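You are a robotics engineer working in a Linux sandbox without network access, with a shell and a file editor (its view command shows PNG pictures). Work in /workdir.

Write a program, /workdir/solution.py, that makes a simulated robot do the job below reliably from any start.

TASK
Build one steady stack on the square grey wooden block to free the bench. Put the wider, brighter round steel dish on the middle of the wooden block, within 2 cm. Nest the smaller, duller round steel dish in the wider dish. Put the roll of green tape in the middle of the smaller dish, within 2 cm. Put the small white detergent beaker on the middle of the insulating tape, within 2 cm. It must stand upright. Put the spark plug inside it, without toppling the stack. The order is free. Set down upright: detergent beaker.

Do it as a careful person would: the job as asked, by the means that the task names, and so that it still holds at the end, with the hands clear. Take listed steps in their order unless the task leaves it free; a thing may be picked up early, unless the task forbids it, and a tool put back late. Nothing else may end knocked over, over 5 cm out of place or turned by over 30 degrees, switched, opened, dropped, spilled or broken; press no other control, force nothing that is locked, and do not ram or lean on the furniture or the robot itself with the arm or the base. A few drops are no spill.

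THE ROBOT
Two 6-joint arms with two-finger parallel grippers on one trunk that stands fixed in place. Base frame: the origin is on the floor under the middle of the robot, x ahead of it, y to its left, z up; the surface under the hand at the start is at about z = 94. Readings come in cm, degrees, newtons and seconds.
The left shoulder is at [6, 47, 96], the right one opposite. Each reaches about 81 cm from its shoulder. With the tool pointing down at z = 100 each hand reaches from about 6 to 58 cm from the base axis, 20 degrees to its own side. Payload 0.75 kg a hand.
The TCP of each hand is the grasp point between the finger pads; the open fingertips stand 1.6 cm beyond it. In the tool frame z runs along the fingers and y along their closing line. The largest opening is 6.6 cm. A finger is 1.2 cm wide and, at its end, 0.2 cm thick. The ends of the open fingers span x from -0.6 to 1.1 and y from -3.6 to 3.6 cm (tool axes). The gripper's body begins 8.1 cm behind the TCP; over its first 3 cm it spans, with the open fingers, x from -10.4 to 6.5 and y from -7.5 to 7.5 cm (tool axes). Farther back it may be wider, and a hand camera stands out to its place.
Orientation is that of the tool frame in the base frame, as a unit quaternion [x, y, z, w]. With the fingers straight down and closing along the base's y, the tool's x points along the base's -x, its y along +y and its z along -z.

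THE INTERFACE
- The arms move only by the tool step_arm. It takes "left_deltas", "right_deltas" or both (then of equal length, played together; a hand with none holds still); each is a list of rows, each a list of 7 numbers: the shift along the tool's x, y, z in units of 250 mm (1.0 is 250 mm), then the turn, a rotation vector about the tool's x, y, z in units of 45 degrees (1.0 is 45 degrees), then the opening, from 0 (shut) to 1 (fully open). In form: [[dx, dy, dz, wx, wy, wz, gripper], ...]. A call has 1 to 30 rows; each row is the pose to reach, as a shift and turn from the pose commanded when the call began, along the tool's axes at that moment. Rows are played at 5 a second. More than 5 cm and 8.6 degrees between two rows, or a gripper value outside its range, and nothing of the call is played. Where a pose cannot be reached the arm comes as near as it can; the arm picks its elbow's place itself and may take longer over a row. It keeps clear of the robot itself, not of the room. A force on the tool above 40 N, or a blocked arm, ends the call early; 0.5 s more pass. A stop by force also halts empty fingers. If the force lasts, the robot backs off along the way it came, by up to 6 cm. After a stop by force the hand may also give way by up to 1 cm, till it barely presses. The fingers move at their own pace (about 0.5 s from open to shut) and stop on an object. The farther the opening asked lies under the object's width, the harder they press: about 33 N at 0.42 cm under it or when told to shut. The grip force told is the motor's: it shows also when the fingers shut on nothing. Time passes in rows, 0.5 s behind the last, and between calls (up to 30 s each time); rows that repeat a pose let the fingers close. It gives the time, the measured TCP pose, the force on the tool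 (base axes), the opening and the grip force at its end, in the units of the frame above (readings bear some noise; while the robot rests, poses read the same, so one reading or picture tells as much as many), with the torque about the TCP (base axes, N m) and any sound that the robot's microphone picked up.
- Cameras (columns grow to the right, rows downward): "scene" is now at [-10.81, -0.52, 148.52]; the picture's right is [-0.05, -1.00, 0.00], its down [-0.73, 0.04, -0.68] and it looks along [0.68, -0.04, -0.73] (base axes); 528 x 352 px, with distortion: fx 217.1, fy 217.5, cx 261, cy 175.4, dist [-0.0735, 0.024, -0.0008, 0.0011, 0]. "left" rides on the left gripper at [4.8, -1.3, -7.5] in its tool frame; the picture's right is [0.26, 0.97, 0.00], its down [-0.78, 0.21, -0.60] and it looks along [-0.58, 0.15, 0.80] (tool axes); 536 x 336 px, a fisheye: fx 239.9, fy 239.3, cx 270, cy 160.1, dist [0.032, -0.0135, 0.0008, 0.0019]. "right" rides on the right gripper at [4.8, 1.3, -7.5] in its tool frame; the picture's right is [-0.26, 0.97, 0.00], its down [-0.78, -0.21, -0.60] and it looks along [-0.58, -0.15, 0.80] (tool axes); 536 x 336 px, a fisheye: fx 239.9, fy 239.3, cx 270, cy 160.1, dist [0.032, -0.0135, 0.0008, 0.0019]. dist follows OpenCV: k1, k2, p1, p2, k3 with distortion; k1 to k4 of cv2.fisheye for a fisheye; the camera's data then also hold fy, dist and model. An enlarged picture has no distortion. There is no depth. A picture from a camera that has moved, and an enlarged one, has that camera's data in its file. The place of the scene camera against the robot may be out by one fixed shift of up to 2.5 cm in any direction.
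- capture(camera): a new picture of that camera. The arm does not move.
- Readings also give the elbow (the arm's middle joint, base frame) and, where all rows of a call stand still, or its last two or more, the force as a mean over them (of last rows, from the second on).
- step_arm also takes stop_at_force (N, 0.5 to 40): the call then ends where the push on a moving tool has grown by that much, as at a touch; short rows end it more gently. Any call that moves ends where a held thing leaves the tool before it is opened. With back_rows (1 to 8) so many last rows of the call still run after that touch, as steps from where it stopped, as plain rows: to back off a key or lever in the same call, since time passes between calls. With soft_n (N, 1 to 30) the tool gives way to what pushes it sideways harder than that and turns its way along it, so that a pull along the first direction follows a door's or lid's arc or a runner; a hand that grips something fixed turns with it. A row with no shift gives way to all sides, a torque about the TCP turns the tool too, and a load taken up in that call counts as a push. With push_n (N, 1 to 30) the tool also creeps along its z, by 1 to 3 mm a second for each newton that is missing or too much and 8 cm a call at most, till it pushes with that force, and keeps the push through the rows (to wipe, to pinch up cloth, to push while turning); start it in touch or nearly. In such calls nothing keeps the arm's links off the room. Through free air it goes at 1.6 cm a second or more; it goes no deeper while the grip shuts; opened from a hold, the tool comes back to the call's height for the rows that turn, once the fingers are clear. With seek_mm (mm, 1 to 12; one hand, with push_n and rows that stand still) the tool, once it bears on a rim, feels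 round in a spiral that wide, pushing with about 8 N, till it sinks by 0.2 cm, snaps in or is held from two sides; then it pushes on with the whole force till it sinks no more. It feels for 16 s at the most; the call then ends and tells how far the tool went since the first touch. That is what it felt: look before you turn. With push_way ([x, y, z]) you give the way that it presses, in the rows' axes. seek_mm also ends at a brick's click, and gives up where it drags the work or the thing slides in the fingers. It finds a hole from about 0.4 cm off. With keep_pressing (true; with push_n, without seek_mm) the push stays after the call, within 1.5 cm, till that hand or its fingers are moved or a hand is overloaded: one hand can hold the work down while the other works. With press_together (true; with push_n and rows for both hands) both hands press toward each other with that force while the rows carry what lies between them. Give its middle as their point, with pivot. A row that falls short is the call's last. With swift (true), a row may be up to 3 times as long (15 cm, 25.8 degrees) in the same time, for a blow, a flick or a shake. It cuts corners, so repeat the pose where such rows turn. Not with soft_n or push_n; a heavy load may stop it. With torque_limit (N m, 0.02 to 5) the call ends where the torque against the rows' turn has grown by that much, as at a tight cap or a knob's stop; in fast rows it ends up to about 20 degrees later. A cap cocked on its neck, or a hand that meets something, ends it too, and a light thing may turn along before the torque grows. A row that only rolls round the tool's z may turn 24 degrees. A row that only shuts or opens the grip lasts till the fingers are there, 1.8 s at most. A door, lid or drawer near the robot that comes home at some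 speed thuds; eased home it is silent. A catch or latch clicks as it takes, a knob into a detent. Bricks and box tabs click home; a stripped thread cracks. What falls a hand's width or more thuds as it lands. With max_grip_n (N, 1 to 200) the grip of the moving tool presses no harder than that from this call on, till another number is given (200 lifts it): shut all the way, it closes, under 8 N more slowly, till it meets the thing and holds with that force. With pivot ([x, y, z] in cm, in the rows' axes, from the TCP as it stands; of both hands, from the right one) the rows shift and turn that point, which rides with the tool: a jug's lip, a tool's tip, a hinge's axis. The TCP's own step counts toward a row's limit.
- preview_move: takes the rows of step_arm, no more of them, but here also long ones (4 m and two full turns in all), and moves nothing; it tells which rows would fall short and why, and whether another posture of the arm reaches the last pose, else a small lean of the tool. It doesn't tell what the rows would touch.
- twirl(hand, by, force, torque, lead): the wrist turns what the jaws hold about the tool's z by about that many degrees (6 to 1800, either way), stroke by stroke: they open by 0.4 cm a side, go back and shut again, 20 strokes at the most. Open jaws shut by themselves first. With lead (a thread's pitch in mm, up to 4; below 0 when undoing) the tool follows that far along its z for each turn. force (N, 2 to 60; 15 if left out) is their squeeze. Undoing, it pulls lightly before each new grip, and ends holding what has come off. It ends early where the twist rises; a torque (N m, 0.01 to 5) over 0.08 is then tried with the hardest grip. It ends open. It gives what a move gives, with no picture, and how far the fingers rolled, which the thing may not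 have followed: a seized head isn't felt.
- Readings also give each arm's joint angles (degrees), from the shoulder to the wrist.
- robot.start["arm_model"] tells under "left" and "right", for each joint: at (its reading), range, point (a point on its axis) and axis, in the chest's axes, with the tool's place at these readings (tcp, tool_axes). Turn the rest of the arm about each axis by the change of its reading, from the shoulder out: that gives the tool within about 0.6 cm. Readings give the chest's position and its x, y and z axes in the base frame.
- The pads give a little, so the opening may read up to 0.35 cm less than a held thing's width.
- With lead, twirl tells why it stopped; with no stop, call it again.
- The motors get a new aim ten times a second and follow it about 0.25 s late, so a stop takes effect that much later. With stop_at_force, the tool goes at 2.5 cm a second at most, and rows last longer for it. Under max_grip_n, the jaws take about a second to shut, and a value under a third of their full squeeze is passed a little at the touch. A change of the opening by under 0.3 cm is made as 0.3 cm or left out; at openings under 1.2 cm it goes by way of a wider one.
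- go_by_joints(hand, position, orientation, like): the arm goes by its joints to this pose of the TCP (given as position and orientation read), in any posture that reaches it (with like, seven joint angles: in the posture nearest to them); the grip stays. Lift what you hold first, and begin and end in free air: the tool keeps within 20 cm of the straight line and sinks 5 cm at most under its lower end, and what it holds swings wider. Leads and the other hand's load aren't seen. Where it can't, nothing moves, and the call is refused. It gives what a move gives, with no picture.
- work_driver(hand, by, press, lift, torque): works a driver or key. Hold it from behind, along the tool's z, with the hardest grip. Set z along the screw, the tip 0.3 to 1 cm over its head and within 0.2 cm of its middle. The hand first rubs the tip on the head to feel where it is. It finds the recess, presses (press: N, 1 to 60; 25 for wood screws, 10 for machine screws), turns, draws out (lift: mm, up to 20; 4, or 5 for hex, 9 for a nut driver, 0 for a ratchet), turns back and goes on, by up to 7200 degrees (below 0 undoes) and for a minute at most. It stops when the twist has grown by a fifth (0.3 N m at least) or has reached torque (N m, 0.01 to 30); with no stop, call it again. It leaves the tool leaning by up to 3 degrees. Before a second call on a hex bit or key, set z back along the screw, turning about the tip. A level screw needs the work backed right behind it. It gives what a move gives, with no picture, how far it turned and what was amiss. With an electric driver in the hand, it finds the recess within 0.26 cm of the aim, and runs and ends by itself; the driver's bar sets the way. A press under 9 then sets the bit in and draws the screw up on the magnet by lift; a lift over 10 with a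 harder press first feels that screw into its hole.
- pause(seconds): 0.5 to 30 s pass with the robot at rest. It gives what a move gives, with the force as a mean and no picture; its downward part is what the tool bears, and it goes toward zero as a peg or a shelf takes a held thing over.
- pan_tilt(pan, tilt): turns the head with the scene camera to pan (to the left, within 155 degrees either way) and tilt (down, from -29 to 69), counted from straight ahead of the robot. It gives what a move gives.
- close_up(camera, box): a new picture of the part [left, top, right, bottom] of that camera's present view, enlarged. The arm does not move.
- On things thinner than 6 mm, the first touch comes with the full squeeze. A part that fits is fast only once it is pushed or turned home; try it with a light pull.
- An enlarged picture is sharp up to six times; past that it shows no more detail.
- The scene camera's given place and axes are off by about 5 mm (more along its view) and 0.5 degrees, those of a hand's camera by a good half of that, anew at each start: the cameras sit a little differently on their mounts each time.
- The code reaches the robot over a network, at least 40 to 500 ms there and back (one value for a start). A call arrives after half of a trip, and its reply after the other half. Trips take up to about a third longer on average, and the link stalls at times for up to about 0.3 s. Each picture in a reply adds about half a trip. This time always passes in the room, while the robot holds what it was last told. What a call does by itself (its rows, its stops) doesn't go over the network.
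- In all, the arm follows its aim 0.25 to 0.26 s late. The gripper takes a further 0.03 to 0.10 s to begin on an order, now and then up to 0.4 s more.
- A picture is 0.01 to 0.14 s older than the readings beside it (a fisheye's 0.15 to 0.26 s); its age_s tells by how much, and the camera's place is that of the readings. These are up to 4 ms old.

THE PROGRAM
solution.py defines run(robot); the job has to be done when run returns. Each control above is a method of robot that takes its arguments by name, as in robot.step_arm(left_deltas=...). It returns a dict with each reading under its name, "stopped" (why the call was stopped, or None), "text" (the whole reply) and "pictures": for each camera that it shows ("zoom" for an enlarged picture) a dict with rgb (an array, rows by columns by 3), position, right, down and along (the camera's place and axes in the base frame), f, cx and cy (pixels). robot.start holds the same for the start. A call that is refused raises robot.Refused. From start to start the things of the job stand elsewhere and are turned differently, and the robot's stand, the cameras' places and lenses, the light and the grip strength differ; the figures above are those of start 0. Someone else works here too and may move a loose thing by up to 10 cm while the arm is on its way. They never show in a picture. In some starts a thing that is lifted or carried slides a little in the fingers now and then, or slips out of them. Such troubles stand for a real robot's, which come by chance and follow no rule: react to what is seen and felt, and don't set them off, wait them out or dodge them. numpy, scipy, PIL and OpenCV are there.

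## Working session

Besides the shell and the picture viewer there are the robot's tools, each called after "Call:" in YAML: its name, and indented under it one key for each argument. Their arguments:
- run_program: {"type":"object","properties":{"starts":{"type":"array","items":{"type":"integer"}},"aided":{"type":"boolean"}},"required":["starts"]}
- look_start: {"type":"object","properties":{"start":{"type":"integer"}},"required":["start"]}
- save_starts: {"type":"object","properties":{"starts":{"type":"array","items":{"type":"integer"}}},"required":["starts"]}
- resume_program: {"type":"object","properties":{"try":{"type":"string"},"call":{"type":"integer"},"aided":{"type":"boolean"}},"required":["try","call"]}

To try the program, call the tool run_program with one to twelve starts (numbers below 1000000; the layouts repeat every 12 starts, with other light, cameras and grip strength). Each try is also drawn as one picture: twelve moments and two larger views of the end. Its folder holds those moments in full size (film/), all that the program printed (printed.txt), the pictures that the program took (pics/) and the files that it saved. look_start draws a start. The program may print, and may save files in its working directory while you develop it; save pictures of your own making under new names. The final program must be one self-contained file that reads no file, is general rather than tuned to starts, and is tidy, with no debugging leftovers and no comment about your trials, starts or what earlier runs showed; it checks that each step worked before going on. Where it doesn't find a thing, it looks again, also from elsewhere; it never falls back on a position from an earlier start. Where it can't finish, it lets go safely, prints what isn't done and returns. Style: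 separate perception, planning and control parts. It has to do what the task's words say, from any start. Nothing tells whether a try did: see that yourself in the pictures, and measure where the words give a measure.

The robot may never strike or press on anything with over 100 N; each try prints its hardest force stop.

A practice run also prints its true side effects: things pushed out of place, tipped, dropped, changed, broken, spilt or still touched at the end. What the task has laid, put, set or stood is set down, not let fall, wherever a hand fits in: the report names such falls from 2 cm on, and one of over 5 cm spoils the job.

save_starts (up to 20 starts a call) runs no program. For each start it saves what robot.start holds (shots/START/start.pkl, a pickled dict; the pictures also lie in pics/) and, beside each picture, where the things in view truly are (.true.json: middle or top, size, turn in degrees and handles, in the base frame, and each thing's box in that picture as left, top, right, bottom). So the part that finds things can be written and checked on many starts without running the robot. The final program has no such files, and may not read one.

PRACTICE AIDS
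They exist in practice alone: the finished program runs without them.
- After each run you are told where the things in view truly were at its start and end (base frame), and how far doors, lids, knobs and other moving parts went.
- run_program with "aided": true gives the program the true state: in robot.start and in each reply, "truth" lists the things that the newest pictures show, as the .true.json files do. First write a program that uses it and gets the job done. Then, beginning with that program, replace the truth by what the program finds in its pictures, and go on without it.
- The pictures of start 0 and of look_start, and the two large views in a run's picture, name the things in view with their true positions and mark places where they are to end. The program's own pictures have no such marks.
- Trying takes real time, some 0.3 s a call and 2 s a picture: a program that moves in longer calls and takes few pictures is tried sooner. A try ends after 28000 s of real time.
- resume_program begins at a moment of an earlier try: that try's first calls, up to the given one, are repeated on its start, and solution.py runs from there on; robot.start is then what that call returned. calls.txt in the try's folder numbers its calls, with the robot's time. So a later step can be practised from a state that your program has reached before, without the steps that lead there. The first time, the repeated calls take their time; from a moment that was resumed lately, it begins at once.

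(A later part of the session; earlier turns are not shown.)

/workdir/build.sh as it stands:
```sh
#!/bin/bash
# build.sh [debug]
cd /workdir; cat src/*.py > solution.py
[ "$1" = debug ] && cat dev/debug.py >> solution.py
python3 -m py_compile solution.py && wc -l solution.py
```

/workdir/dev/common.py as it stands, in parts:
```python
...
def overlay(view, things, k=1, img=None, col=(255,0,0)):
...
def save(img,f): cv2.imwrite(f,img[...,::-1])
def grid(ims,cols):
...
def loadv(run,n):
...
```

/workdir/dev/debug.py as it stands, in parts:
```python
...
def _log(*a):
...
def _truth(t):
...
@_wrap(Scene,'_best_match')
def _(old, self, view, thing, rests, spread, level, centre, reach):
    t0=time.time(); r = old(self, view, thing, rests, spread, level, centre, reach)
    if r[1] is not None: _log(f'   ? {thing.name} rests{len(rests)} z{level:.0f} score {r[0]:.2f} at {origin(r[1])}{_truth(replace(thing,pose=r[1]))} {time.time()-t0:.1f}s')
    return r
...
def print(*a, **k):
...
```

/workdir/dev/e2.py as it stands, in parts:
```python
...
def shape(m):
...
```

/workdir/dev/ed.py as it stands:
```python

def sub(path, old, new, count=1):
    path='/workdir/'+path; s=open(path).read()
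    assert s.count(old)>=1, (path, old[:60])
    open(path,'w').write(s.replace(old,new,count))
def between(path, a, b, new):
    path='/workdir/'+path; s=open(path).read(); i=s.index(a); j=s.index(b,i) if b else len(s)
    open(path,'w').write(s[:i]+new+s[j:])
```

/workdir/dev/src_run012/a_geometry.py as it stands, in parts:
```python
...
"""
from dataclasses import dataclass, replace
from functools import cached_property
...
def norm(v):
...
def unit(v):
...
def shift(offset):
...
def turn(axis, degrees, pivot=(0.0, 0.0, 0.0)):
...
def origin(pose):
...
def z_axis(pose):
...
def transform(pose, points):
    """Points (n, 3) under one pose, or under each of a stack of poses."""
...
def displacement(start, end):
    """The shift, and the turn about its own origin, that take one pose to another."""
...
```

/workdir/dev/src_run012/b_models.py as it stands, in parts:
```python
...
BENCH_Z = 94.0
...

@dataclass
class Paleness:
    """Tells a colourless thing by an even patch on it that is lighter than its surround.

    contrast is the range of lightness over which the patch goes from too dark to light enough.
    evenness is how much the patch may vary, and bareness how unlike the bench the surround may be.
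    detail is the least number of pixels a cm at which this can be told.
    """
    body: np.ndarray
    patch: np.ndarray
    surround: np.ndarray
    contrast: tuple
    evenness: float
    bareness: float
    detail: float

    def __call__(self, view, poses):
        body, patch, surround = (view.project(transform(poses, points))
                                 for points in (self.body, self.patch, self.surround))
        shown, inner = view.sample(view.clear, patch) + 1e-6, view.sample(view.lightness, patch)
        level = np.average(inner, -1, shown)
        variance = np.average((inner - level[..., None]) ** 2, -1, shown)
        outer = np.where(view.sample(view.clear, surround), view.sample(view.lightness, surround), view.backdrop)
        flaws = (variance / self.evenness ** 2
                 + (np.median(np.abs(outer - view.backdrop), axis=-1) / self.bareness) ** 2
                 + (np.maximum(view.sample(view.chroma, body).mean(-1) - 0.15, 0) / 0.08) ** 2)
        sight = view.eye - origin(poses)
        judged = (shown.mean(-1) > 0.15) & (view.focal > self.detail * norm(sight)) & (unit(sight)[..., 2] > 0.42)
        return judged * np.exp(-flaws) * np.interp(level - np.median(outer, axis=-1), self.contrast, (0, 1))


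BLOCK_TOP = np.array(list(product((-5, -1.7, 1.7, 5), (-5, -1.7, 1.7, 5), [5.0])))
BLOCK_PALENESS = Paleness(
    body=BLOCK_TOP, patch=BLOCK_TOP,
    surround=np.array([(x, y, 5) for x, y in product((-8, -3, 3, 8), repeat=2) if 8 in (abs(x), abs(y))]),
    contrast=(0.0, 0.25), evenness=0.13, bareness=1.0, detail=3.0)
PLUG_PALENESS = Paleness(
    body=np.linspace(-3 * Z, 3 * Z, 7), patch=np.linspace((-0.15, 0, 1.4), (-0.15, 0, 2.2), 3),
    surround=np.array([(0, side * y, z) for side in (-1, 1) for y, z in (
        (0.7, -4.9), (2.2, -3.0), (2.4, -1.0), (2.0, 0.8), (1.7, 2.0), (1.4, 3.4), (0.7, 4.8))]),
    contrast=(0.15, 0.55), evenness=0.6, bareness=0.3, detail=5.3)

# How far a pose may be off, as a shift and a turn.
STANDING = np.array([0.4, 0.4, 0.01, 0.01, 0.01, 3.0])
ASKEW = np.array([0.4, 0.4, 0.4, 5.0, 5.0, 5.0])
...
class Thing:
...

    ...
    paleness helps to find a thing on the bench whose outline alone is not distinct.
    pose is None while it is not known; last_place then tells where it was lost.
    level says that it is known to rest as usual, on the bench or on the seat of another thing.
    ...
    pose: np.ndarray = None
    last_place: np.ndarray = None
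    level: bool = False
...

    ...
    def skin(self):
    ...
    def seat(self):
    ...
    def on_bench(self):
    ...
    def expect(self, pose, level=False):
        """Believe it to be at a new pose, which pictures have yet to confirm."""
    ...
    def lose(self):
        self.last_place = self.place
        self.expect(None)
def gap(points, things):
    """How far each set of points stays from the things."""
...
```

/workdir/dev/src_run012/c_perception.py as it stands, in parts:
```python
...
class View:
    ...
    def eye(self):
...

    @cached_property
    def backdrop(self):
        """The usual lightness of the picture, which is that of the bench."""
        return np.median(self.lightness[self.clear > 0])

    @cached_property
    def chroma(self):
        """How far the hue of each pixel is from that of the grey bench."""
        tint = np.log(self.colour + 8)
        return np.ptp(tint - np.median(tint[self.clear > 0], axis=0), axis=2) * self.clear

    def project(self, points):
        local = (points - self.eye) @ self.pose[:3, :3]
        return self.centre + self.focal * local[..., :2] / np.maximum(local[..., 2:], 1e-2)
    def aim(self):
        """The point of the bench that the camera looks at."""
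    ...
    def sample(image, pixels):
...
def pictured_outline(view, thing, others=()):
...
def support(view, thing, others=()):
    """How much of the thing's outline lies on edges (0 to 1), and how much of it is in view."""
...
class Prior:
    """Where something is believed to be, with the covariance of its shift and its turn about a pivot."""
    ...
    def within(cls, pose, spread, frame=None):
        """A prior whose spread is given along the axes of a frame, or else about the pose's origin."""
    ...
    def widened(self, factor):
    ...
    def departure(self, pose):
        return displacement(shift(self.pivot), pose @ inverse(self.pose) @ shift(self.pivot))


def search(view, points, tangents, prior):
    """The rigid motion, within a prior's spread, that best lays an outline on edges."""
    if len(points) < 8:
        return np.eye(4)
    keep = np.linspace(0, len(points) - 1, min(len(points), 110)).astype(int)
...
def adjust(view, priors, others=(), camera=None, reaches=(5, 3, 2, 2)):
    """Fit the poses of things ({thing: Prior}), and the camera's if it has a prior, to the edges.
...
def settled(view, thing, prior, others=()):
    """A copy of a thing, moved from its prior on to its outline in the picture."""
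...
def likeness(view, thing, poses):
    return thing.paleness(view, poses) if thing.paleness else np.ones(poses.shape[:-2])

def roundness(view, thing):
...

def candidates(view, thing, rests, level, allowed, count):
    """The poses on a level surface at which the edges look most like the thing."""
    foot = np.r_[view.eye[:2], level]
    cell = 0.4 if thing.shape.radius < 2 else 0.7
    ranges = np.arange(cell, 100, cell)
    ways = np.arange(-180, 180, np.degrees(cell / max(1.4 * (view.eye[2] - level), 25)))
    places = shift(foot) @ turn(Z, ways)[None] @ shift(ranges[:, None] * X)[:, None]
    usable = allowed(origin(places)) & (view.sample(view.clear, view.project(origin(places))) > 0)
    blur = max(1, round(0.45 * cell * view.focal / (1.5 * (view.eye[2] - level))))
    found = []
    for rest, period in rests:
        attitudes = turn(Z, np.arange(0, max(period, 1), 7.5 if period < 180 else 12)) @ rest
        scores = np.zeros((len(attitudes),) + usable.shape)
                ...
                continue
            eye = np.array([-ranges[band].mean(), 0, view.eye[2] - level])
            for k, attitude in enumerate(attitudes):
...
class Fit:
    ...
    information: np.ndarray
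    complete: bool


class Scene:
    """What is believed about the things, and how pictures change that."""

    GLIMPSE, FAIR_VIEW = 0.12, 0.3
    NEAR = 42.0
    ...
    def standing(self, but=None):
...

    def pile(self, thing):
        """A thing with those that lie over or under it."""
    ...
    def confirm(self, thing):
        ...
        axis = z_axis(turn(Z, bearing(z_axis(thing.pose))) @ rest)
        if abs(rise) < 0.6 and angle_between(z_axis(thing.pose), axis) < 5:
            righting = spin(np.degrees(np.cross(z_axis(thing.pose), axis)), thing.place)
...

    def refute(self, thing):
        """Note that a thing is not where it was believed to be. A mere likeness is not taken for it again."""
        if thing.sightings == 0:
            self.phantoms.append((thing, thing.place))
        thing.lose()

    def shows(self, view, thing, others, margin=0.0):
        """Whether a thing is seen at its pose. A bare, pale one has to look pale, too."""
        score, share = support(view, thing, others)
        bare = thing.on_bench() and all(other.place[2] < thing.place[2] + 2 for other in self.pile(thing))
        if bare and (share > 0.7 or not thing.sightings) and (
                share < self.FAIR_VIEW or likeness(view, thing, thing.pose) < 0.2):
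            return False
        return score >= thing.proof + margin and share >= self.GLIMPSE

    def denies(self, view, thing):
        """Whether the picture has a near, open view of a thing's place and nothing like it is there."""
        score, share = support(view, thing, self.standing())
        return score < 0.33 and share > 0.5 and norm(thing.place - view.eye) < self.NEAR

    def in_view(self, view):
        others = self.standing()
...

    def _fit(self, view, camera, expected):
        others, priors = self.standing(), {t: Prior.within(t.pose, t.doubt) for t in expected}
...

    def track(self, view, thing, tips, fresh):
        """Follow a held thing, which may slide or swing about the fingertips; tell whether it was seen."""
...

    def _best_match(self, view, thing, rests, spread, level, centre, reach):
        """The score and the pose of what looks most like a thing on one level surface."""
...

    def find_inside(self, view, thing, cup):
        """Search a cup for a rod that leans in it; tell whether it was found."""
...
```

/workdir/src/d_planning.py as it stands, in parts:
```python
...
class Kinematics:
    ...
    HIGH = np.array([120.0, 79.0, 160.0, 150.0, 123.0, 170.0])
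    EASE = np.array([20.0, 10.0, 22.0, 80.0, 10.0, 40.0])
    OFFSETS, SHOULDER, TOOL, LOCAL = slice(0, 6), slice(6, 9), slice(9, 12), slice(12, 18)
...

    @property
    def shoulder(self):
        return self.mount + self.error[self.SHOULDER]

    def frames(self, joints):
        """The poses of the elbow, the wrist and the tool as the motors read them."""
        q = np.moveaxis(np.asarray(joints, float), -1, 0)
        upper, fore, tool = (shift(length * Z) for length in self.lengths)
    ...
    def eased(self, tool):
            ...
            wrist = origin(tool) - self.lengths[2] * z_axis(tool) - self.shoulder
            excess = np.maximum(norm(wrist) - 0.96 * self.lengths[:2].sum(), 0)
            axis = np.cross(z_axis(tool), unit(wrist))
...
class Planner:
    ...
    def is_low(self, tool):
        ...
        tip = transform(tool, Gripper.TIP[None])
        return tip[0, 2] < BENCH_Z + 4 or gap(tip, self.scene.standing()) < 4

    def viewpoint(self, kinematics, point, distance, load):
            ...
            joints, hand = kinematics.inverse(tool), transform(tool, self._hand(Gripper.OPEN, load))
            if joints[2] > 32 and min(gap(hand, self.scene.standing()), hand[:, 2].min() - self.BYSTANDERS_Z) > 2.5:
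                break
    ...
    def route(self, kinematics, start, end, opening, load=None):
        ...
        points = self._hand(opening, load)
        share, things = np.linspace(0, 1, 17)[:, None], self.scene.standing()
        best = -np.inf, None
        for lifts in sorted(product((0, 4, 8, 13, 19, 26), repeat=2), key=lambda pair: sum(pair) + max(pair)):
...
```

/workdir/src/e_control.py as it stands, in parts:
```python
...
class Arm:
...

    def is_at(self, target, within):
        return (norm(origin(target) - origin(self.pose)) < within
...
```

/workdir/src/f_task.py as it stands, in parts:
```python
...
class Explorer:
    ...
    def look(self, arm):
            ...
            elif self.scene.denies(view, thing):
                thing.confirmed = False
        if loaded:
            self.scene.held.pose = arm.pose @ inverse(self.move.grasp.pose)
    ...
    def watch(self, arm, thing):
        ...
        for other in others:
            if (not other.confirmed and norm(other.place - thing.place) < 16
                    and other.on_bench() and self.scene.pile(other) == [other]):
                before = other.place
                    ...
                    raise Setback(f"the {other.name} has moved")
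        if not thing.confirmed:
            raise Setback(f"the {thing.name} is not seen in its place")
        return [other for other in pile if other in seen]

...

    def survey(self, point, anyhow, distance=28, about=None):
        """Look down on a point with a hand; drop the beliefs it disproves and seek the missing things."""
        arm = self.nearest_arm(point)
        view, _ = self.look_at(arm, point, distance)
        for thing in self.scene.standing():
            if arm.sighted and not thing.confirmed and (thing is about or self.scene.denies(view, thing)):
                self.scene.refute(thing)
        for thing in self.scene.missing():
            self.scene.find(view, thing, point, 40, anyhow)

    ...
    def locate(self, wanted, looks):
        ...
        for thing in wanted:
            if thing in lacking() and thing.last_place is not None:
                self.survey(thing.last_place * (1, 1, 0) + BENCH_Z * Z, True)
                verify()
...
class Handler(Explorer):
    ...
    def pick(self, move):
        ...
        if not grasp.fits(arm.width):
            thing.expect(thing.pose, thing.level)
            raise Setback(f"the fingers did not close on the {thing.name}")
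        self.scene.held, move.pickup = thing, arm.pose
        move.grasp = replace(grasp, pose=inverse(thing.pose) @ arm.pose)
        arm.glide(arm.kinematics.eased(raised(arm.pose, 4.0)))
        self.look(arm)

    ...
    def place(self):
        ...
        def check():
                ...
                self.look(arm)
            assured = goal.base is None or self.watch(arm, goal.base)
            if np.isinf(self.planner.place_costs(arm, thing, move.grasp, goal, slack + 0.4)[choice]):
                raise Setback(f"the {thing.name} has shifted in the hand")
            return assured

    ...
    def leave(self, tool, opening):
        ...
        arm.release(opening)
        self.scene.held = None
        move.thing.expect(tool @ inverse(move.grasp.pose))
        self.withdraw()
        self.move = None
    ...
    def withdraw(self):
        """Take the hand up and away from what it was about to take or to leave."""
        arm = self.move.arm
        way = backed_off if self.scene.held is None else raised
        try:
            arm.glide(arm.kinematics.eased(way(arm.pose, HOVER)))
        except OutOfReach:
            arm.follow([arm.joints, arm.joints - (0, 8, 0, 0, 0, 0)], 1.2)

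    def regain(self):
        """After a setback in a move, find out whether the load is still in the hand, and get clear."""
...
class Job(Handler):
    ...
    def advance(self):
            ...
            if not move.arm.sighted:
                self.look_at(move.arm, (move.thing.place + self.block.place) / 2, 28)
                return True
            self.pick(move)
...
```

```bash
cd /workdir/dev && python - <<'E'
from ed import *
# F: things may rest on something else
sub('src/b_models.py', """    def __call__(self, view, poses):
        body, patch""", """    def __call__(self, view, poses, on_bench):
        body, patch""")
sub('src/b_models.py', """        outer = np.where(view.sample(view.clear, surround), view.sample(view.lightness, surround), view.backdrop)
""", """        outer = np.where(view.sample(view.clear, surround) * on_bench,
                         view.sample(view.lightness, surround), view.backdrop)
""")
sub('src/b_models.py', """    @property
    def doubt(self):""", """    @property
    def suspect(self):
        \"\"\"Whether a picture has failed to show it where earlier ones did.\"\"\"
        return self.sightings > 0 and not self.confirmed

    @property
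    def doubt(self):""")
sub('src/c_perception.py', """    return thing.paleness(view, poses) if thing.paleness else np.ones(poses.shape[:-2])""",
"""    return thing.paleness(view, poses, thing.level) if thing.paleness else np.ones(poses.shape[:-2])""")
between('src/c_perception.py', "    def _fit(self", "    def track(self", '''    def _fit(self, view, camera, width, expected):
        """Fit the camera to the landmarks, and then on its own each thing that does not go with them."""
        others, loose = self.standing(), camera.widened(width)
        priors = {thing: Prior.within(thing.pose, thing.doubt) for thing in expected if not thing.suspect}
        if priors:
            points, tangents = map(np.vstack, zip(*(pictured_outline(view, t, others) for t in priors)))
            view.pose = inverse(search(view, points, tangents, loose)) @ view.pose
            adjust(view, priors, others, loose, (8, 5, 3))
        stragglers = [thing for thing in expected if thing.suspect or not self.shows(view, thing, others)]
        complete = True
        for thing in stragglers:
            thing.pose, rest = priors.pop(thing, thing).pose, self.standing(but=thing)
            if support(view, thing, rest)[1] > self.FAIR_VIEW:
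                prior = Prior.within(thing.pose, 2 * (STANDING if thing.level else ASKEW))
                trial, complete = settled(view, thing, prior, rest), complete and thing.suspect
                if self.shows(view, trial, rest, margin=0.0 if thing.suspect else 0.1):
                    thing.pose, priors[thing] = trial.pose, prior
        information = adjust(view, priors, others, loose, (3, 2))
        evidence = sum(score * np.sqrt(share) * (0.7 if thing in stragglers else 1.0)
                       for thing in priors for score, share in [support(view, thing, others)])
        return Fit(evidence - 0.05 * max(camera.surprise(view.pose) - 8, 0),
                   {body: body.pose for body in expected + [view]}, list(priors), information, complete)

    def register(self, view, camera):
        """Correct the camera's pose by the things in its picture, and theirs.

        Gives the things that were seen and the information gained on the camera's pose.
        """
        expected = self.in_view(view)
        best = unchanged = Fit(0.0, {body: body.pose for body in expected + [view]}, [], np.zeros((6, 6)), False)
        for width, handicap in ((1.3, 0.0), (3.0, 0.15)):
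            if expected and not best.complete:
                fit = self._fit(view, camera, width, expected)
                best = fit if fit.merit > best.merit + handicap else best
                unchanged.apply()
        best.apply()
        return best.seen, best.information

''')
sub('src/c_perception.py', """    complete: bool

""", """    complete: bool

    def apply(self):
        for body, pose in self.poses.items():
            body.pose = pose

""")
sub('src/c_perception.py', """        return displacement(shift(self.pivot), pose @ inverse(self.pose) @ shift(self.pivot))
""", """        return displacement(shift(self.pivot), pose @ inverse(self.pose) @ shift(self.pivot))

    def surprise(self, pose):
        \"\"\"The square of a pose's departure, counted in standard deviations.\"\"\"
        departure = self.departure(pose)
        return departure @ np.linalg.solve(self.covariance, departure)
""")
between('src/c_perception.py', "    def _best_match(self", "    def find_inside(self", '''    def _best_match(self, view, thing, level, height, centre, reach):
        """What looks most like a thing on one surface, resting level or anyhow, and its score."""
        others, room = self.standing(but=thing), 0.5 * min(thing.shape.radius, 3)

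        def allowed(places):
            free = norm((places - centre)[..., :2]) < reach
            for other in others:
                if other.place[2] < height + 1.5:
                    free &= other.distance(places + (room + 0.3) * Z) > room
            for phantom, place in self.phantoms:
                if phantom is thing and norm(place - view.eye) > self.NEAR:
                    free &= norm((places - place)[..., :2]) > 3
            return free

        sought, best = replace(thing, level=level), (0.0, None)
        for pose in candidates(view, sought, height, allowed, 16 if thing.paleness else 5):
            trial = settled(view, sought, Prior.within(pose, 1.2 * STANDING if level else 1.6 * ASKEW), others)
            score, share = support(view, trial, others)
            score *= likeness(view, trial, trial.pose) ** 0.35 * min(1, share / 0.55) * roundness(view, trial)
            if score > best[0] and gap(trial.skin(), others) > -0.8 and trial.skin()[:, 2].min() > height - 0.8:
                best = score, trial
        return best

    def find(self, view, thing, centre, reach, anyhow=False):
        """Search the bench around a point for a thing; tell whether it was found.

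        With anyhow it may also lie on something else, askew, or on its side.
        """
        surfaces, sure = [(BENCH_Z, centre, reach)], thing.proof + 0.1
        if anyhow:
            surfaces += [(base.seat()[2], base.place, base.shape.radius)
                         for base in self.things[:self.things.index(thing)] if base.pose is not None]
        best, found = thing.hint, None
        for level, surface in product((True, False) if anyhow else (True,), surfaces):
            if level or best < sure + 0.05:
                score, trial = self._best_match(view, thing, level, *surface)
                if score > (best if level else max(best + 0.08, sure)):
                    best, found = score, trial
        if found:
            thing.expect(found.pose, found.level)
            thing.confirmed = thing.level and not thing.paleness and best > 0.7
        return bool(found)

''')
sub('src/c_perception.py', '''def candidates(view, thing, rests, level, allowed, count):
    """The poses on a level surface at which the edges look most like the thing."""
    foot = np.r_[view.eye[:2], level]''', '''def candidates(view, thing, height, allowed, count):
    """The poses on a level surface at which the edges look most like the thing."""
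    foot, rise = np.r_[view.eye[:2], height], view.eye[2] - height''')
sub('src/c_perception.py', "max(1.4 * (view.eye[2] - level), 25)", "max(1.4 * rise, 25)")
sub('src/c_perception.py', "(1.5 * (view.eye[2] - level))", "(1.5 * rise)")
sub('src/c_perception.py', "0, view.eye[2] - level])", "0, rise])")
sub('src/c_perception.py', "    for rest, period in rests:\n", "    for rest, period in thing.rests[:1] if thing.level else thing.rests:\n")
sub('dev/debug.py', """def _(old, self, view, thing, rests, spread, level, centre, reach):
    t0=time.time(); r = old(self, view, thing, rests, spread, level, centre, reach)
    if r[1] is not None: _log(f'   ? {thing.name} rests{len(rests)} z{level:.0f} score {r[0]:.2f} at {origin(r[1])}{_truth(replace(thing,pose=r[1]))} {time.time()-t0:.1f}s')""",
"""def _(old, self, view, thing, level, height, centre, reach):
    t0=time.time(); r = old(self, view, thing, level, height, centre, reach)
    if r[0] > .8*thing.hint: _log(f'   ? {thing.name} {"level" if level else "loose"} z{height:.0f} {r[0]:.2f} at {np.round(r[1].place)}{_truth(r[1])} {time.time()-t0:.0f}s')""")
# lifting about the shoulder
sub('src/e_control.py', """    def is_at(self""", """    def lift(self, height):
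        \"\"\"Raise the whole arm at the shoulder, which lies so low that the hand goes almost straight up.\"\"\"
        angle = np.degrees(height / norm((origin(self.pose) - self.kinematics.shoulder)[:2]))
        self.follow([self.joints, self.joints - (0, angle, 0, 0, 0, 0)], 1.2)

    def is_at(self""")
sub('src/f_task.py', "        arm.glide(arm.kinematics.eased(raised(arm.pose, 4.0)))\n", "        arm.lift(4.0)\n")
between('src/f_task.py', "        arm = self.move.arm\n        way = backed_off", "    def regain(self", '''        arm = self.move.arm
        if self.scene.held is None:
            with suppress(OutOfReach):
                arm.glide(arm.kinematics.eased(backed_off(arm.pose, HOVER)))
                return
        arm.lift(HOVER)

''')
sub('src/a_geometry.py', "from dataclasses", "from contextlib import suppress\nfrom dataclasses")
sub('src/d_planning.py', "0.96 * self.lengths[:2].sum()", "0.95 * self.lengths[:2].sum()")
sub('src/d_planning.py', "EASE = np.array([20.0, 10.0, 22.0,", "EASE = np.array([20.0, 10.0, 30.0,")
# G
sub('src/f_task.py', """            if (not other.confirmed and norm(other.place - thing.place) < 16
""", """            if ((other.suspect or other is thing and not thing.confirmed) and norm(other.place - thing.place) < 16
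""")
# C
sub('src/f_task.py', """    def survey(self, point, anyhow, distance=28, about=None):
        \"\"\"Look down on a point with a hand; drop the beliefs it disproves and seek the missing things.\"\"\"
        arm = self.nearest_arm(point)
""", """    def acquaint(self, arm, point):
        \"\"\"Calibrate an arm on the confirmed things that stand nearest to a point.\"\"\"
        landmarks = sorted((t.place for t in self.scene.standing() if t.confirmed), key=lambda p: norm(p - point))
        for count, distance in ((3, 28), (2, 24), (5, 28)):
            if landmarks and not arm.sighted:
                self.look_at(arm, np.mean(landmarks[:count], axis=0), distance)

    def survey(self, point, anyhow, distance=28, about=None):
        \"\"\"Look down on a point with a hand; drop the beliefs it disproves and seek the missing things.\"\"\"
        arm = self.nearest_arm(point)
        if any(other.sighted for other in self.arms):
            self.acquaint(arm, point)
""")
sub('src/f_task.py', "                self.look_at(move.arm, (move.thing.place + self.block.place) / 2, 28)\n", "                self.acquaint(move.arm, move.thing.place)\n")
E
cat > r2.py <<'E'
from common import *
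import sys
def scene_of(d):
    sc=Scene()
    for t,p,s in zip(sc.things,d['after_poses'],d['state']): t.pose=p; t.level,t.sightings,t.confirmed=s
    return sc
if __name__=='__main__':
  for n in map(int,sys.argv[2:]):
    v,d=loadv(sys.argv[1],n); v.pose=d['after']; sc=scene_of(d); plug=sc.things[5]; plug.expect(None)
    for level in (True,False):
        t0=time.time(); s,t=sc._best_match(v,plug,level,94.,v.aim(),40); print(n,level,'%.2f'%s,t and t.place,t and z_axis(t.pose),'%.0fs'%(time.time()-t0),d['truth']['spark plug']['centre'])
E
python r2.py 013_start104 42 43 44 46
```

```text
42 True 0.53 [62.06 34.05 95.16] [ 0.9  -0.44 -0.  ] 3s [61.6, 35.5, 96.2]
42 False 0.61 [61.99 34.07 95.24] [ 0.9  -0.44 -0.02] 3s [61.6, 35.5, 96.2]
43 True 0.39 [81.53 13.17 95.16] [-0.93 -0.37  0.  ] 2s [61.6, 35.5, 96.2]
43 False 0.53 [88.21 55.98 94.93] [-0.93  0.29  0.24] 2s [61.6, 35.5, 96.2]
44 True 0.00 None None 0s [61.6, 35.5, 96.2]
44 False 0.00 None None 0s [61.6, 35.5, 96.2]
46 True 0.00 None None 1s [61.6, 35.5, 96.2]
46 False 0.00 None None 1s [61.6, 35.5, 96.2]
```

```bash
cd /workdir/dev && python - <<'E'
from ed import *
between('src/c_perception.py', "    @cached_property\n    def backdrop", "    def project(self", '''    @cached_property
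    def bench_colour(self):
        """The logarithm of the usual colour among the greyer pixels, which is that of the bench."""
        tints = np.log(self.colour[self.clear > 0] + 8)
        saturation = np.ptp(tints, axis=1)
        return np.median(tints[saturation <= max(np.percentile(saturation, 30), 0.3)], axis=0)

    @cached_property
    def chroma(self):
        """How far the hue of each pixel is from that of the bench."""
        return np.ptp(np.log(self.colour + 8) - self.bench_colour, axis=2) * self.clear

''')
sub('src/b_models.py', """        outer = np.where(view.sample(view.clear, surround) * on_bench,
                         view.sample(view.lightness, surround), view.backdrop)
""", """        bench = view.bench_colour.min()
        outer = np.where(view.sample(view.clear, surround) * on_bench, view.sample(view.lightness, surround), bench)
""")
sub('src/b_models.py', "np.abs(outer - view.backdrop)", "np.abs(outer - bench)")
E
cat > r3.py <<'E'
from r2 import *
v,d=loadv('013_start104',43); v.pose=d['after']; sc=scene_of(d); plug=sc.things[5]
print(v.bench_colour, np.exp(v.bench_colour))
P=shift([61.75,33.75,96.2])@turn(Z,-27)@turn(Y,90); plug.expect(P)
t=settled(v,plug,Prior.within(P,ASKEW),[]); print(t.place,z_axis(t.pose),support(v,t),likeness(v,t,t.pose))
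pal=plug.paleness
for n in ('body','patch'):
    px=v.project(transform(t.pose,getattr(pal,n))); print(n,v.sample(v.lightness,px),v.sample(v.chroma,px))
for p in candidates(v,plug,94.,lambda p:norm((p-t.place)[...,:2])<22,16): print(origin(p),z_axis(p),likeness(v,plug,p))
save(cv2.resize(overlay(v,[t],2)[50:450,600:1000],None,fx=1,fy=1),'/tmp/s.png')
E
python r3.py
```

```text
[4.41 4.36 4.38] [82. 78. 80.]
[61.92 33.77 96.19] [ 0.89 -0.45 -0.05] (np.float64(0.6018076643937816), 1.0) 0.9607630644214011
body [4.26 3.36 4.13 4.65 5.19 4.95 4.91] [0.07 0.05 0.08 0.1  0.08 0.06 0.08]
patch [5.1  4.96 4.81] [0.07 0.06 0.05]
[76.1  24.78 95.16] [-1.   -0.01  0.  ] 0.9993948541965698
[71.34 24.25 95.16] [0.96 0.29 0.  ] 0.9959519872759478
[62.36 33.58 95.16] [ 0.9  -0.43  0.  ] 0.976101876438623
[72.05 24.68 95.16] [-0.99 -0.13  0.  ] 0.9994751274752046
[69.25 23.97 95.16] [0.98 0.22 0.  ] 0.9999094256660435
[76.15 20.62 95.16] [-1.   -0.06  0.  ] 0.9971271664198293
[66.7  23.37 95.16] [0.96 0.29 0.  ] 0.9907898013381348
[66.   23.23 95.16] [0.97 0.26 0.  ] 0.9999913885874093
[67.97 23.61 95.16] [0.93 0.36 0.  ] 0.999917567492309
[82.47 25.96 95.16] [-0.99 -0.14  0.  ] 0.9996052463319762
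[75.02 24.33 95.16] [0.93 0.38 0.  ] 0.9356929393671312
[74.64 20.51 95.16] [-1.   -0.02  0.  ] 0.9999021365423155
[64.21 22.71 95.16] [0.99 0.14 0.  ] 0.9943874000382174
[61.81 22.55 95.16] [-0.98 -0.19  0.  ] 0.993019065596438
[63.4  22.6  95.16] [1.   0.09 0.  ] 0.999736590355166
[60.16 22.63 95.16] [0.96 0.28 0.  ] 0.992990138966898
```

```bash
cd /workdir/dev && python - <<'E'
from ed import *
between('src/b_models.py', "@dataclass\nclass Paleness", "# How far a pose may be off", '''@dataclass
class Paleness:
    """Tells a colourless thing by an even patch on it that is lighter than the bare bench around it.

    Where the thing may lie on something else, the patch is held against the points of foil instead.
    contrast is the range of lightness over which the patch goes from too dark to light enough.
    evenness is how much the patch may vary, and bareness how unlike the bench the surround may be.
    detail is the least number of pixels a cm at which this can be told.
    """
    body: np.ndarray
    patch: np.ndarray
    surround: np.ndarray
    foil: np.ndarray
    contrast: tuple
    evenness: float
    bareness: float
    detail: float

    def __call__(self, view, poses, on_bench):
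        body, patch, around = (view.project(transform(poses, points))
                               for points in (self.body, self.patch, self.surround if on_bench else self.foil))
        shown, inner = view.sample(view.clear, patch) + 1e-6, view.sample(view.lightness, patch)
        level, bench = np.average(inner, -1, shown), view.bench_colour.min()
        outer = np.where(view.sample(view.clear, around), view.sample(view.lightness, around), bench)
        outer = outer if on_bench else np.maximum(outer, bench)
        flaws = (np.average((inner - level[..., None]) ** 2, -1, shown) / self.evenness ** 2
                 + (np.median(np.abs(outer - bench), axis=-1) / self.bareness) ** 2
                 + (np.maximum(view.sample(view.chroma, body).mean(-1) - 0.15, 0) / 0.08) ** 2)
        sight = view.eye - origin(poses)
        judged = (shown.mean(-1) > 0.15) & (view.focal > self.detail * norm(sight)) & (unit(sight)[..., 2] > 0.42)
        return judged * np.exp(-flaws) * np.interp(level - np.median(outer, axis=-1), self.contrast, (0, 1))


BLOCK_TOP = np.array(list(product((-5, -1.7, 1.7, 5), (-5, -1.7, 1.7, 5), [5.0])))
BLOCK_SURROUND = np.array([(x, y, 5) for x, y in product((-8, -3, 3, 8), repeat=2) if 8 in (abs(x), abs(y))])
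BLOCK_PALENESS = Paleness(
    body=BLOCK_TOP, patch=BLOCK_TOP, surround=BLOCK_SURROUND, foil=BLOCK_SURROUND,
    contrast=(0.0, 0.25), evenness=0.13, bareness=1.0, detail=3.0)
PLUG_PALENESS = Paleness(
    body=np.linspace(-3 * Z, 3 * Z, 7), patch=np.linspace((-0.15, 0, 1.4), (-0.15, 0, 2.2), 3),
    surround=np.array([(0, side * y, z) for side in (-1, 1) for y, z in (
        (0.7, -4.9), (2.2, -3.0), (2.4, -1.0), (2.0, 0.8), (1.7, 2.0), (1.4, 3.4), (0.7, 4.8))]),
    foil=np.array(list(product([0], (-0.4, 0.4), (-2.9, -2.3, -1.7, -0.7)))),
    contrast=(0.15, 0.55), evenness=0.6, bareness=0.3, detail=5.3)

''')
sub('src/c_perception.py', "free = norm((places - centre)[..., :2]) < reach\n", "free = norm((places - centre)[..., :2]) < (reach if level else min(reach, 24))\n")
E
cat > r4.py <<'E'
from r2 import *
import glob
rows=[]
for f in sorted(glob.glob('/workdir/runs/01[123]_*/v*.pkl')):
    run,n=f.split('/')[-2],int(f[-7:-4])
    d=pickle.load(open(f,'rb'))
    if d['held'] is not None or d['after_poses'][5] is None or not d['sighted'] or '111' in run: continue
    P=d['after_poses'][5]; T=d['truth'].get('spark plug')
    if T is None or P[2,3]>97 or norm(origin(P)-T['centre'])>4 or norm(origin(P)-origin(d['after']))>36: continue
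    v,d=loadv(run,n); v.pose=d['after']; sc=scene_of(d); plug=sc.things[5]
    s,sh=support(v,plug,sc.standing())
    if sh<.9: continue
    rows.append((norm(plug.place-v.eye),s,plug.paleness(v,P,True),plug.paleness(v,P,False),run[4:],n))
a=np.array([r[:4] for r in rows],float)
for lo,hi in((0,15),(15,20),(20,26),(26,36)):
    b=a[(a[:,0]>=lo)&(a[:,0]<hi)]; print(lo,hi,len(b),'support',np.percentile(b[:,1],[0,5,20,50]),'like',np.percentile(b[:,2],[0,5,20,50]),'loose',np.percentile(b[:,3],[0,5,20,50]))
print([(r[4],r[5],round(r[0]),round(r[1],2)) for r in rows if r[1]<.48])
E
python r4.py; python r2.py 013_start104 42 43
```

```text
0 15 35 support [0.58 0.6  0.63 0.66] like [0.44 0.56 0.71 0.83] loose [0.04 0.15 0.49 0.83]
15 20 46 support [0.14 0.53 0.6  0.64] like [0.   0.54 0.77 0.86] loose [0.   0.2  0.65 0.9 ]
20 26 21 support [0.23 0.47 0.56 0.63] like [0.1  0.28 0.69 0.8 ] loose [0.32 0.66 0.84 0.92]
26 36 18 support [0.5  0.5  0.54 0.58] like [0.38 0.41 0.49 0.73] loose [0.   0.01 0.86 0.98]
[('start4', 13, 17, np.float64(0.21)), ('start27', 14, 24, np.float64(0.47)), ('start27', 36, 15, np.float64(0.14)), ('start104', 43, 22, np.float64(0.23))]
42 True 0.52 [62.06 34.05 95.16] [ 0.9  -0.44 -0.  ] 3s [61.6, 35.5, 96.2]
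42 False 0.19 [81.97 20.06 97.22] [ 0.4   0.91 -0.14] 1s [61.6, 35.5, 96.2]
43 True 0.47 [88.21 55.92 95.16] [-0.89  0.45  0.  ] 2s [61.6, 35.5, 96.2]
43 False 0.37 [88.12 41.91 94.93] [ 0.49 -0.87 -0.1 ] 1s [61.6, 35.5, 96.2]
```

```bash
cd /workdir/dev && python - <<'E'
from ed import *
sub('src/b_models.py', "        outer = outer if on_bench else np.maximum(outer, bench)\n", "        if not on_bench:\n            outer = np.maximum(np.percentile(outer, 20, -1, keepdims=True), bench)\n")
sub('src/c_perception.py', "< (reach if level else min(reach, 24))\n", "< reach\n")
sub('src/f_task.py', "self.scene.find(view, thing, point, 40, anyhow)", "self.scene.find(view, thing, point, 19 + 3 * thing.shape.radius, anyhow)")
sub('dev/r2.py', "v.aim(),40)", "np.array(d['truth']['spark plug']['centre']),22)")
E
python r4.py | head -4; python r2.py 013_start104 42 43
cat > r5.py <<'E'
from r2 import *
import glob
fs=sorted(glob.glob('/workdir/runs/013_start104/v0[4-6]*.pkl'))+sorted(glob.glob('/workdir/runs/01[123]_*/v00[2-5].pkl'))[::3]
out=[];ims=[]
for f in fs:
    run,n=f.split('/')[-2],int(f[-7:-4]); v,d=loadv(run,n); v.pose=d['after']
    if d['held'] is not None or v.eye[2]<112: continue
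    sc=scene_of(d); plug=sc.things[5]; plug.expect(None); T=np.array(d['truth']['spark plug']['centre'])
    sc.phantoms=[(plug,T+np.array([x,y,0])) for x in(-3,0,3) for y in (-3,0,3)]; sc.NEAR=0
    c=v.eye*(1,1,0)+94*Z+10*unit((v.eye-(6,47 if d['hand']=='left' else -47,0))*(1,1,0))
    r=[sc._best_match(v,plug,level,94.,c,23) for level in (True,False)]
    out.append([x[0] for x in r])
    for s,t in r:
        if s>.42:
            u=v.project(t.place[None])[0].astype(int); im=np.pad(overlay(v,[t]),((70,70),(70,70),(0,0)))[u[1]:u[1]+140,u[0]:u[0]+140].copy()
            cv2.putText(im,f'{s:.2f} {int(t.level)}',(2,14),0,.5,(255,255,0),1); ims.append(im)
a=np.array(out); print(len(a),np.sort(a,0)[-8:].T); save(grid(ims,8),'/tmp/s.png')
E
timeout 550 python r5.py
```

```text
0 15 35 support [0.58 0.6  0.63 0.66] like [0.44 0.56 0.71 0.83] loose [0.73 0.83 0.91 0.96]
15 20 46 support [0.14 0.53 0.6  0.64] like [0.   0.54 0.77 0.86] loose [0.   0.92 0.96 0.98]
20 26 21 support [0.23 0.47 0.56 0.63] like [0.1  0.28 0.69 0.8 ] loose [0.87 0.91 0.95 0.98]
26 36 18 support [0.5  0.5  0.54 0.58] like [0.38 0.41 0.49 0.73] loose [0.77 0.84 0.92 0.98]
42 True 0.52 [62.06 34.05 95.16] [ 0.9  -0.44 -0.  ] 2s [61.6, 35.5, 96.2]
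42 False 0.61 [61.99 34.07 95.24] [ 0.9  -0.44 -0.02] 2s [61.6, 35.5, 96.2]
43 True 0.36 [73.36 24.84 95.16] [1.   0.09 0.  ] 2s [61.6, 35.5, 96.2]
43 False 0.60 [62.17 33.76 95.51] [ 0.89 -0.45  0.  ] 2s [61.6, 35.5, 96.2]
37 [[0.43 0.44 0.44 0.44 0.45 0.46 0.5  0.5 ]
 [0.44 0.44 0.44 0.45 0.46 0.46 0.47 0.49]]
```

View /tmp/s.png

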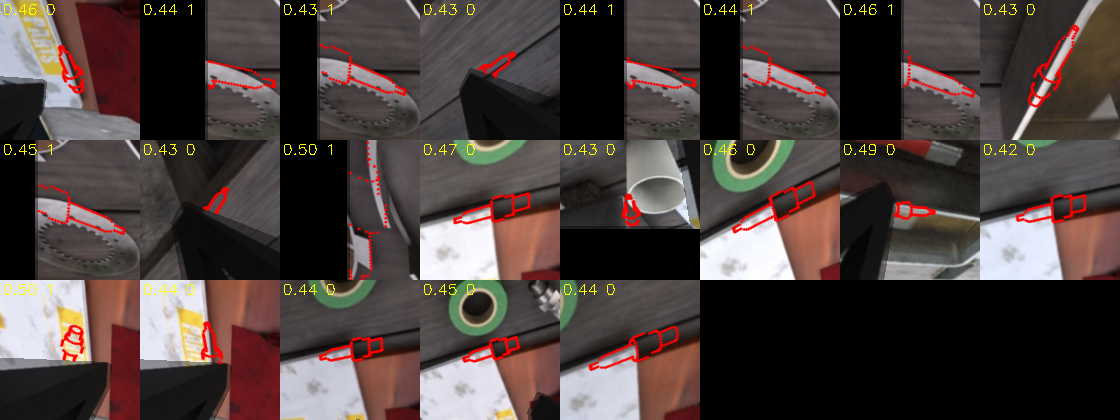

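```bash
cd /workdir/dev && python - <<'E'
from ed import *
sub('src/c_perception.py', "if abs(rise) < 0.6 and angle", "if abs(rise) < min(0.6, thing.shape.radius / 5) and angle")
between('src/c_perception.py', "    def refute(self", "    def denies(self", '''    def refute(self, thing):
        """Note that a thing is not where it was believed to be."""
        self.phantoms.append((thing, thing.place))
        thing.lose()

    def discredited(self, view, thing, places):
        """Where a thing has been believed in vain: once, for a distant view, or three times."""
        count = sum(norm((places - place)[..., :2]) < 2.5 for phantom, place in self.phantoms if phantom is thing)
        return count >= np.where(norm(places - view.eye) > self.NEAR, 1, 3)

    def shows(self, view, thing, others, margin=0.0):
        """Whether a thing is seen at its pose. A bare, pale one has to look pale, and clearly so from near."""
        score, share = support(view, thing, others)
        bare = thing.on_bench() and all(other.place[2] < thing.place[2] + 2 for other in self.pile(thing))
        if thing.paleness and bare and (share > 0.7 or not thing.sightings):
            if share < self.FAIR_VIEW or likeness(view, thing, thing.pose) < 0.2:
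                return False
            margin = max(margin, 0.1 * (norm(thing.place - view.eye) < 18))
        return score >= thing.proof + margin and share >= self.GLIMPSE

''')
sub('src/c_perception.py', """            free = norm((places - centre)[..., :2]) < reach
""", """            free = (norm((places - centre)[..., :2]) < reach) & ~self.discredited(view, thing, places)
""")
sub('src/c_perception.py', """            for phantom, place in self.phantoms:
                if phantom is thing and norm(place - view.eye) > self.NEAR:
                    free &= norm((places - place)[..., :2]) > 3
""", "")
sub('src/c_perception.py', """    def pile(self, thing):""", """    def obstacles(self):
        \"\"\"The standing things, and the lost ones where they last were.\"\"\"
        return self.standing() + [replace(t, pose=t.last_pose) for t in self.missing() if t.last_pose is not None]

    def pile(self, thing):""")
sub('src/b_models.py', "last_place then tells", "last_pose then tells")
sub('src/b_models.py', "    last_place: np.ndarray = None", "    last_pose: np.ndarray = None")
sub('src/b_models.py', "self.last_place = self.place", "self.last_pose = self.pose")
sub('src/f_task.py', """thing.last_place is not None:
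                self.survey(thing.last_place * (1, 1, 0) + BENCH_Z * Z, True)""", """thing.last_pose is not None:
                self.survey(origin(thing.last_pose) * (1, 1, 0) + BENCH_Z * Z, True)""")
sub('src/d_planning.py', "return tip[0, 2] < BENCH_Z + 4 or gap(tip, self.scene.standing()) < 4", "return tip[0, 2] < self.BYSTANDERS_Z + 1 or gap(tip, self.scene.obstacles()) < 4")
sub('src/d_planning.py', "min(gap(hand, self.scene.standing()), hand", "min(gap(hand, self.scene.obstacles()), hand")
sub('src/d_planning.py', "[:, None], self.scene.standing()\n        best = -np.inf", "[:, None], self.scene.obstacles()\n        best = -np.inf")
sub('src/f_task.py', """        if not thing.confirmed:
            raise Setback(f"the {thing.name} is not seen in its place")
        return [other for other in pile if other in seen]""", """        return [other for other in pile if other in seen and thing.confirmed]""")
sub('src/f_task.py', """                thing.confirmed = False
                raise Setback(f"the {thing.name} is not seen from the hand")""", """                self.scene.refute(thing)
                raise Setback(f"the {thing.name} is not seen in its place")""")
sub('src/f_task.py', """            assured = goal.base is None or self.watch(arm, goal.base)
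""", """            assured = goal.base is None or self.watch(arm, goal.base)
            if not assured and not goal.base.confirmed:
                raise Setback(f"the {goal.base.name} is not seen in its place")
""")
sub('src/f_task.py', """                self.scene.held = None
                held.lose()""", """                self.scene.held = None
                held.pose = raised(held.pose, BENCH_Z - held.skin()[:, 2].min())
                held.lose()""")
E
grep -E -A7 'held thi' ../runs/013_start105/log.txt | grep -vE 'grip|^     [+-]' | sed -E 's/ trail [^]]*\]//' | cut -c1-130;  grep -E '^   \? (small|spark).* z94|MOVED' ../runs/013_start105/log.txt | cut -c1-130; sed -n '/def watch/,/def nearest_arm/p' ../src/f_task.py
```

```text
!! setback the left arm stopped early: stopped in row 6 (left hand): the held thing left the tool; the commanded pose is now the m
  c36 t61 l to [ 31.65  43.79 101.67] miss [ 0.05 -0.06 -0.04] 0.2 F[-3.  1. -2.] w0.0 stopped in row 6 (left hand): the held thin
!! lost small dish
  c39 t67 l to [ 39.81  37.59 114.5 ] miss [ 0.02 -0.06  0.51] 0.7 F[-12.   4. -14.] w6.6 
#12 look c40 1.6s jump [-0.02  0.08 -0.07 -0.2   0.03 -0.14]
--
!! setback the left arm stopped early: stopped in row 6 (left hand): the held thing left the tool; the commanded pose is now the m
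  c107 t179 l to [41.43 27.14 99.78] miss [-0.19 -0.02 -0.3 ] 0.8 F[ 0. -1.  2.] w0.0 stopped in row 6 (left hand): the held thing
!! lost spark plug
  c111 t189 l to [ 48.39  25.3  115.96] miss [-0.13 -0.09  0.17] 0.6 F[-20.   9. -18.] w6.57 
#36 look c112 1.2s jump [-0.02  0.03 -0.   -0.02  0.25 -0.14]
   ? spark plug rests1 z94 score 0.57 at [43.38 25.17 95.16] err[-0.62 -1.13  0.16] tilt90/90 4.2s
   ? small dish rests1 z94 score 0.76 at [35.25 39.03 94.  ] err[-0.35 -0.87  0.05] tilt0/0 2.1s
   ? spark plug rests1 z94 score 0.57 at [44.07 27.48 95.16] err[-0.53 -1.12 -0.04] tilt90/0 10.1s
   ? small dish rests1 z94 score 0.77 at [35.25 38.6  94.  ] err[-0.25 -1.    0.05] tilt0/0 0.8s
   ? spark plug rests1 z94 score 0.57 at [43.38 25.17 95.16] err[-0.62 -1.13  0.16] tilt90/90 4.2s
    def watch(self, arm, thing):
        """Make sure from where the hand is that a thing is in its place, and that nothing near has moved.

        Gives what is seen of the thing's pile.
        """
        view, seen = self.look(arm)
        pile, others = self.scene.pile(thing), self.scene.standing()
        glimpsed = [other for other in pile if other in self.scene.in_view(view)]
        if glimpsed and all(support(view, other, others)[0] < other.proof for other in glimpsed):
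            thing.confirmed = False
        for other in others:
            if ((other.suspect or other is thing and not thing.confirmed) and norm(other.place - thing.place) < 16
                    and other.on_bench() and self.scene.pile(other) == [other]):
                before = other.place
                if self.scene.find(view, other, before, 13) and norm(other.place - before) > 1:
                    raise Setback(f"the {other.name} has moved")
        return [other for other in pile if other in seen and thing.confirmed]

    def nearest_arm(self, point):
```

```bash
cd /workdir/dev && python - <<'E'
from ed import *
sub('src/f_task.py', "            thing.expect(thing.pose, thing.level)\n", "            thing.confirmed = False\n")
E
cat > inject.py <<'E'


_BLOCKS = [(30.5,-10.7),(37.8,21.5),(31.6,-19.0),(40.3,12.6),(36.2,11.9),(34.5,13.3),(34.7,23.9),(28.3,56.4),(35.1,17.1),(31.2,14.2),(35.8,29.0),(39.3,19.1)]
_DROPS = DROPTABLE
@_wrap(Arm,'lift')
def _(old, self, h):
    _S['phase']='lift'
    try: return old(self, h)
    finally: _S['phase']=None
@_wrap(Explorer,'travel')
def _(old, self, *a):
    _S['phase']='carry'
    try: return old(self, *a)
    finally: _S['phase']=None
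@_wrap(Arm,'_play')
def _(old, self, commands, **k):
    job=_S['job']
    if 'drops' not in _S and 'wood offcut' in _S['truth']:
        lay=int(norm(np.array(_BLOCKS)-_S['truth']['wood offcut']['centre'][:2]).argmin()); _S['drops']=list(_DROPS.get(lay,[]))
    for d in _S.get('drops',[]):
        i,phase,f=d
        if job.scene.held is job.scene.things[i] and job.move.arm is self and _S.get('phase')==phase:
            _S['drops'].remove(d); n=max(1,round(f*len(commands))); old(self, commands[:n])
            self.opening=min(self.width+1.3,6.6); old(self, np.stack([self.command]*3)); self.opening=0.0
            try: old(self, np.stack([self.command]*4))
            finally: _log('!! DROP', d, origin(self.pose))
            self.command=self.read_pose; raise Setback(f'dropped {d}')
    return old(self, commands, **k)
E
cat > ../inj.sh <<'E'
#!/bin/bash
cd /workdir; ./build.sh debug; sed "s/DROPTABLE/$1/" dev/inject.py >> solution.py; python -c "import solution"
E
chmod +x ../inj.sh; ../inj.sh "{0:[(4,'lift',1)],1:[(4,'carry',.3)],2:[(4,'carry',.6)],3:[(3,'carry',.4)],4:[(3,'carry',.8)],5:[(1,'carry',.3)],6:[(1,'carry',.7)],7:[(2,'carry',.5)],8:[(2,'carry',.8)],9:[(5,'carry',.6)],10:[(5,'carry',.85)],11:[(4,'lift',1),(3,'lift',1),(1,'lift',1)]}"
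```

```text
2054 solution.py
```

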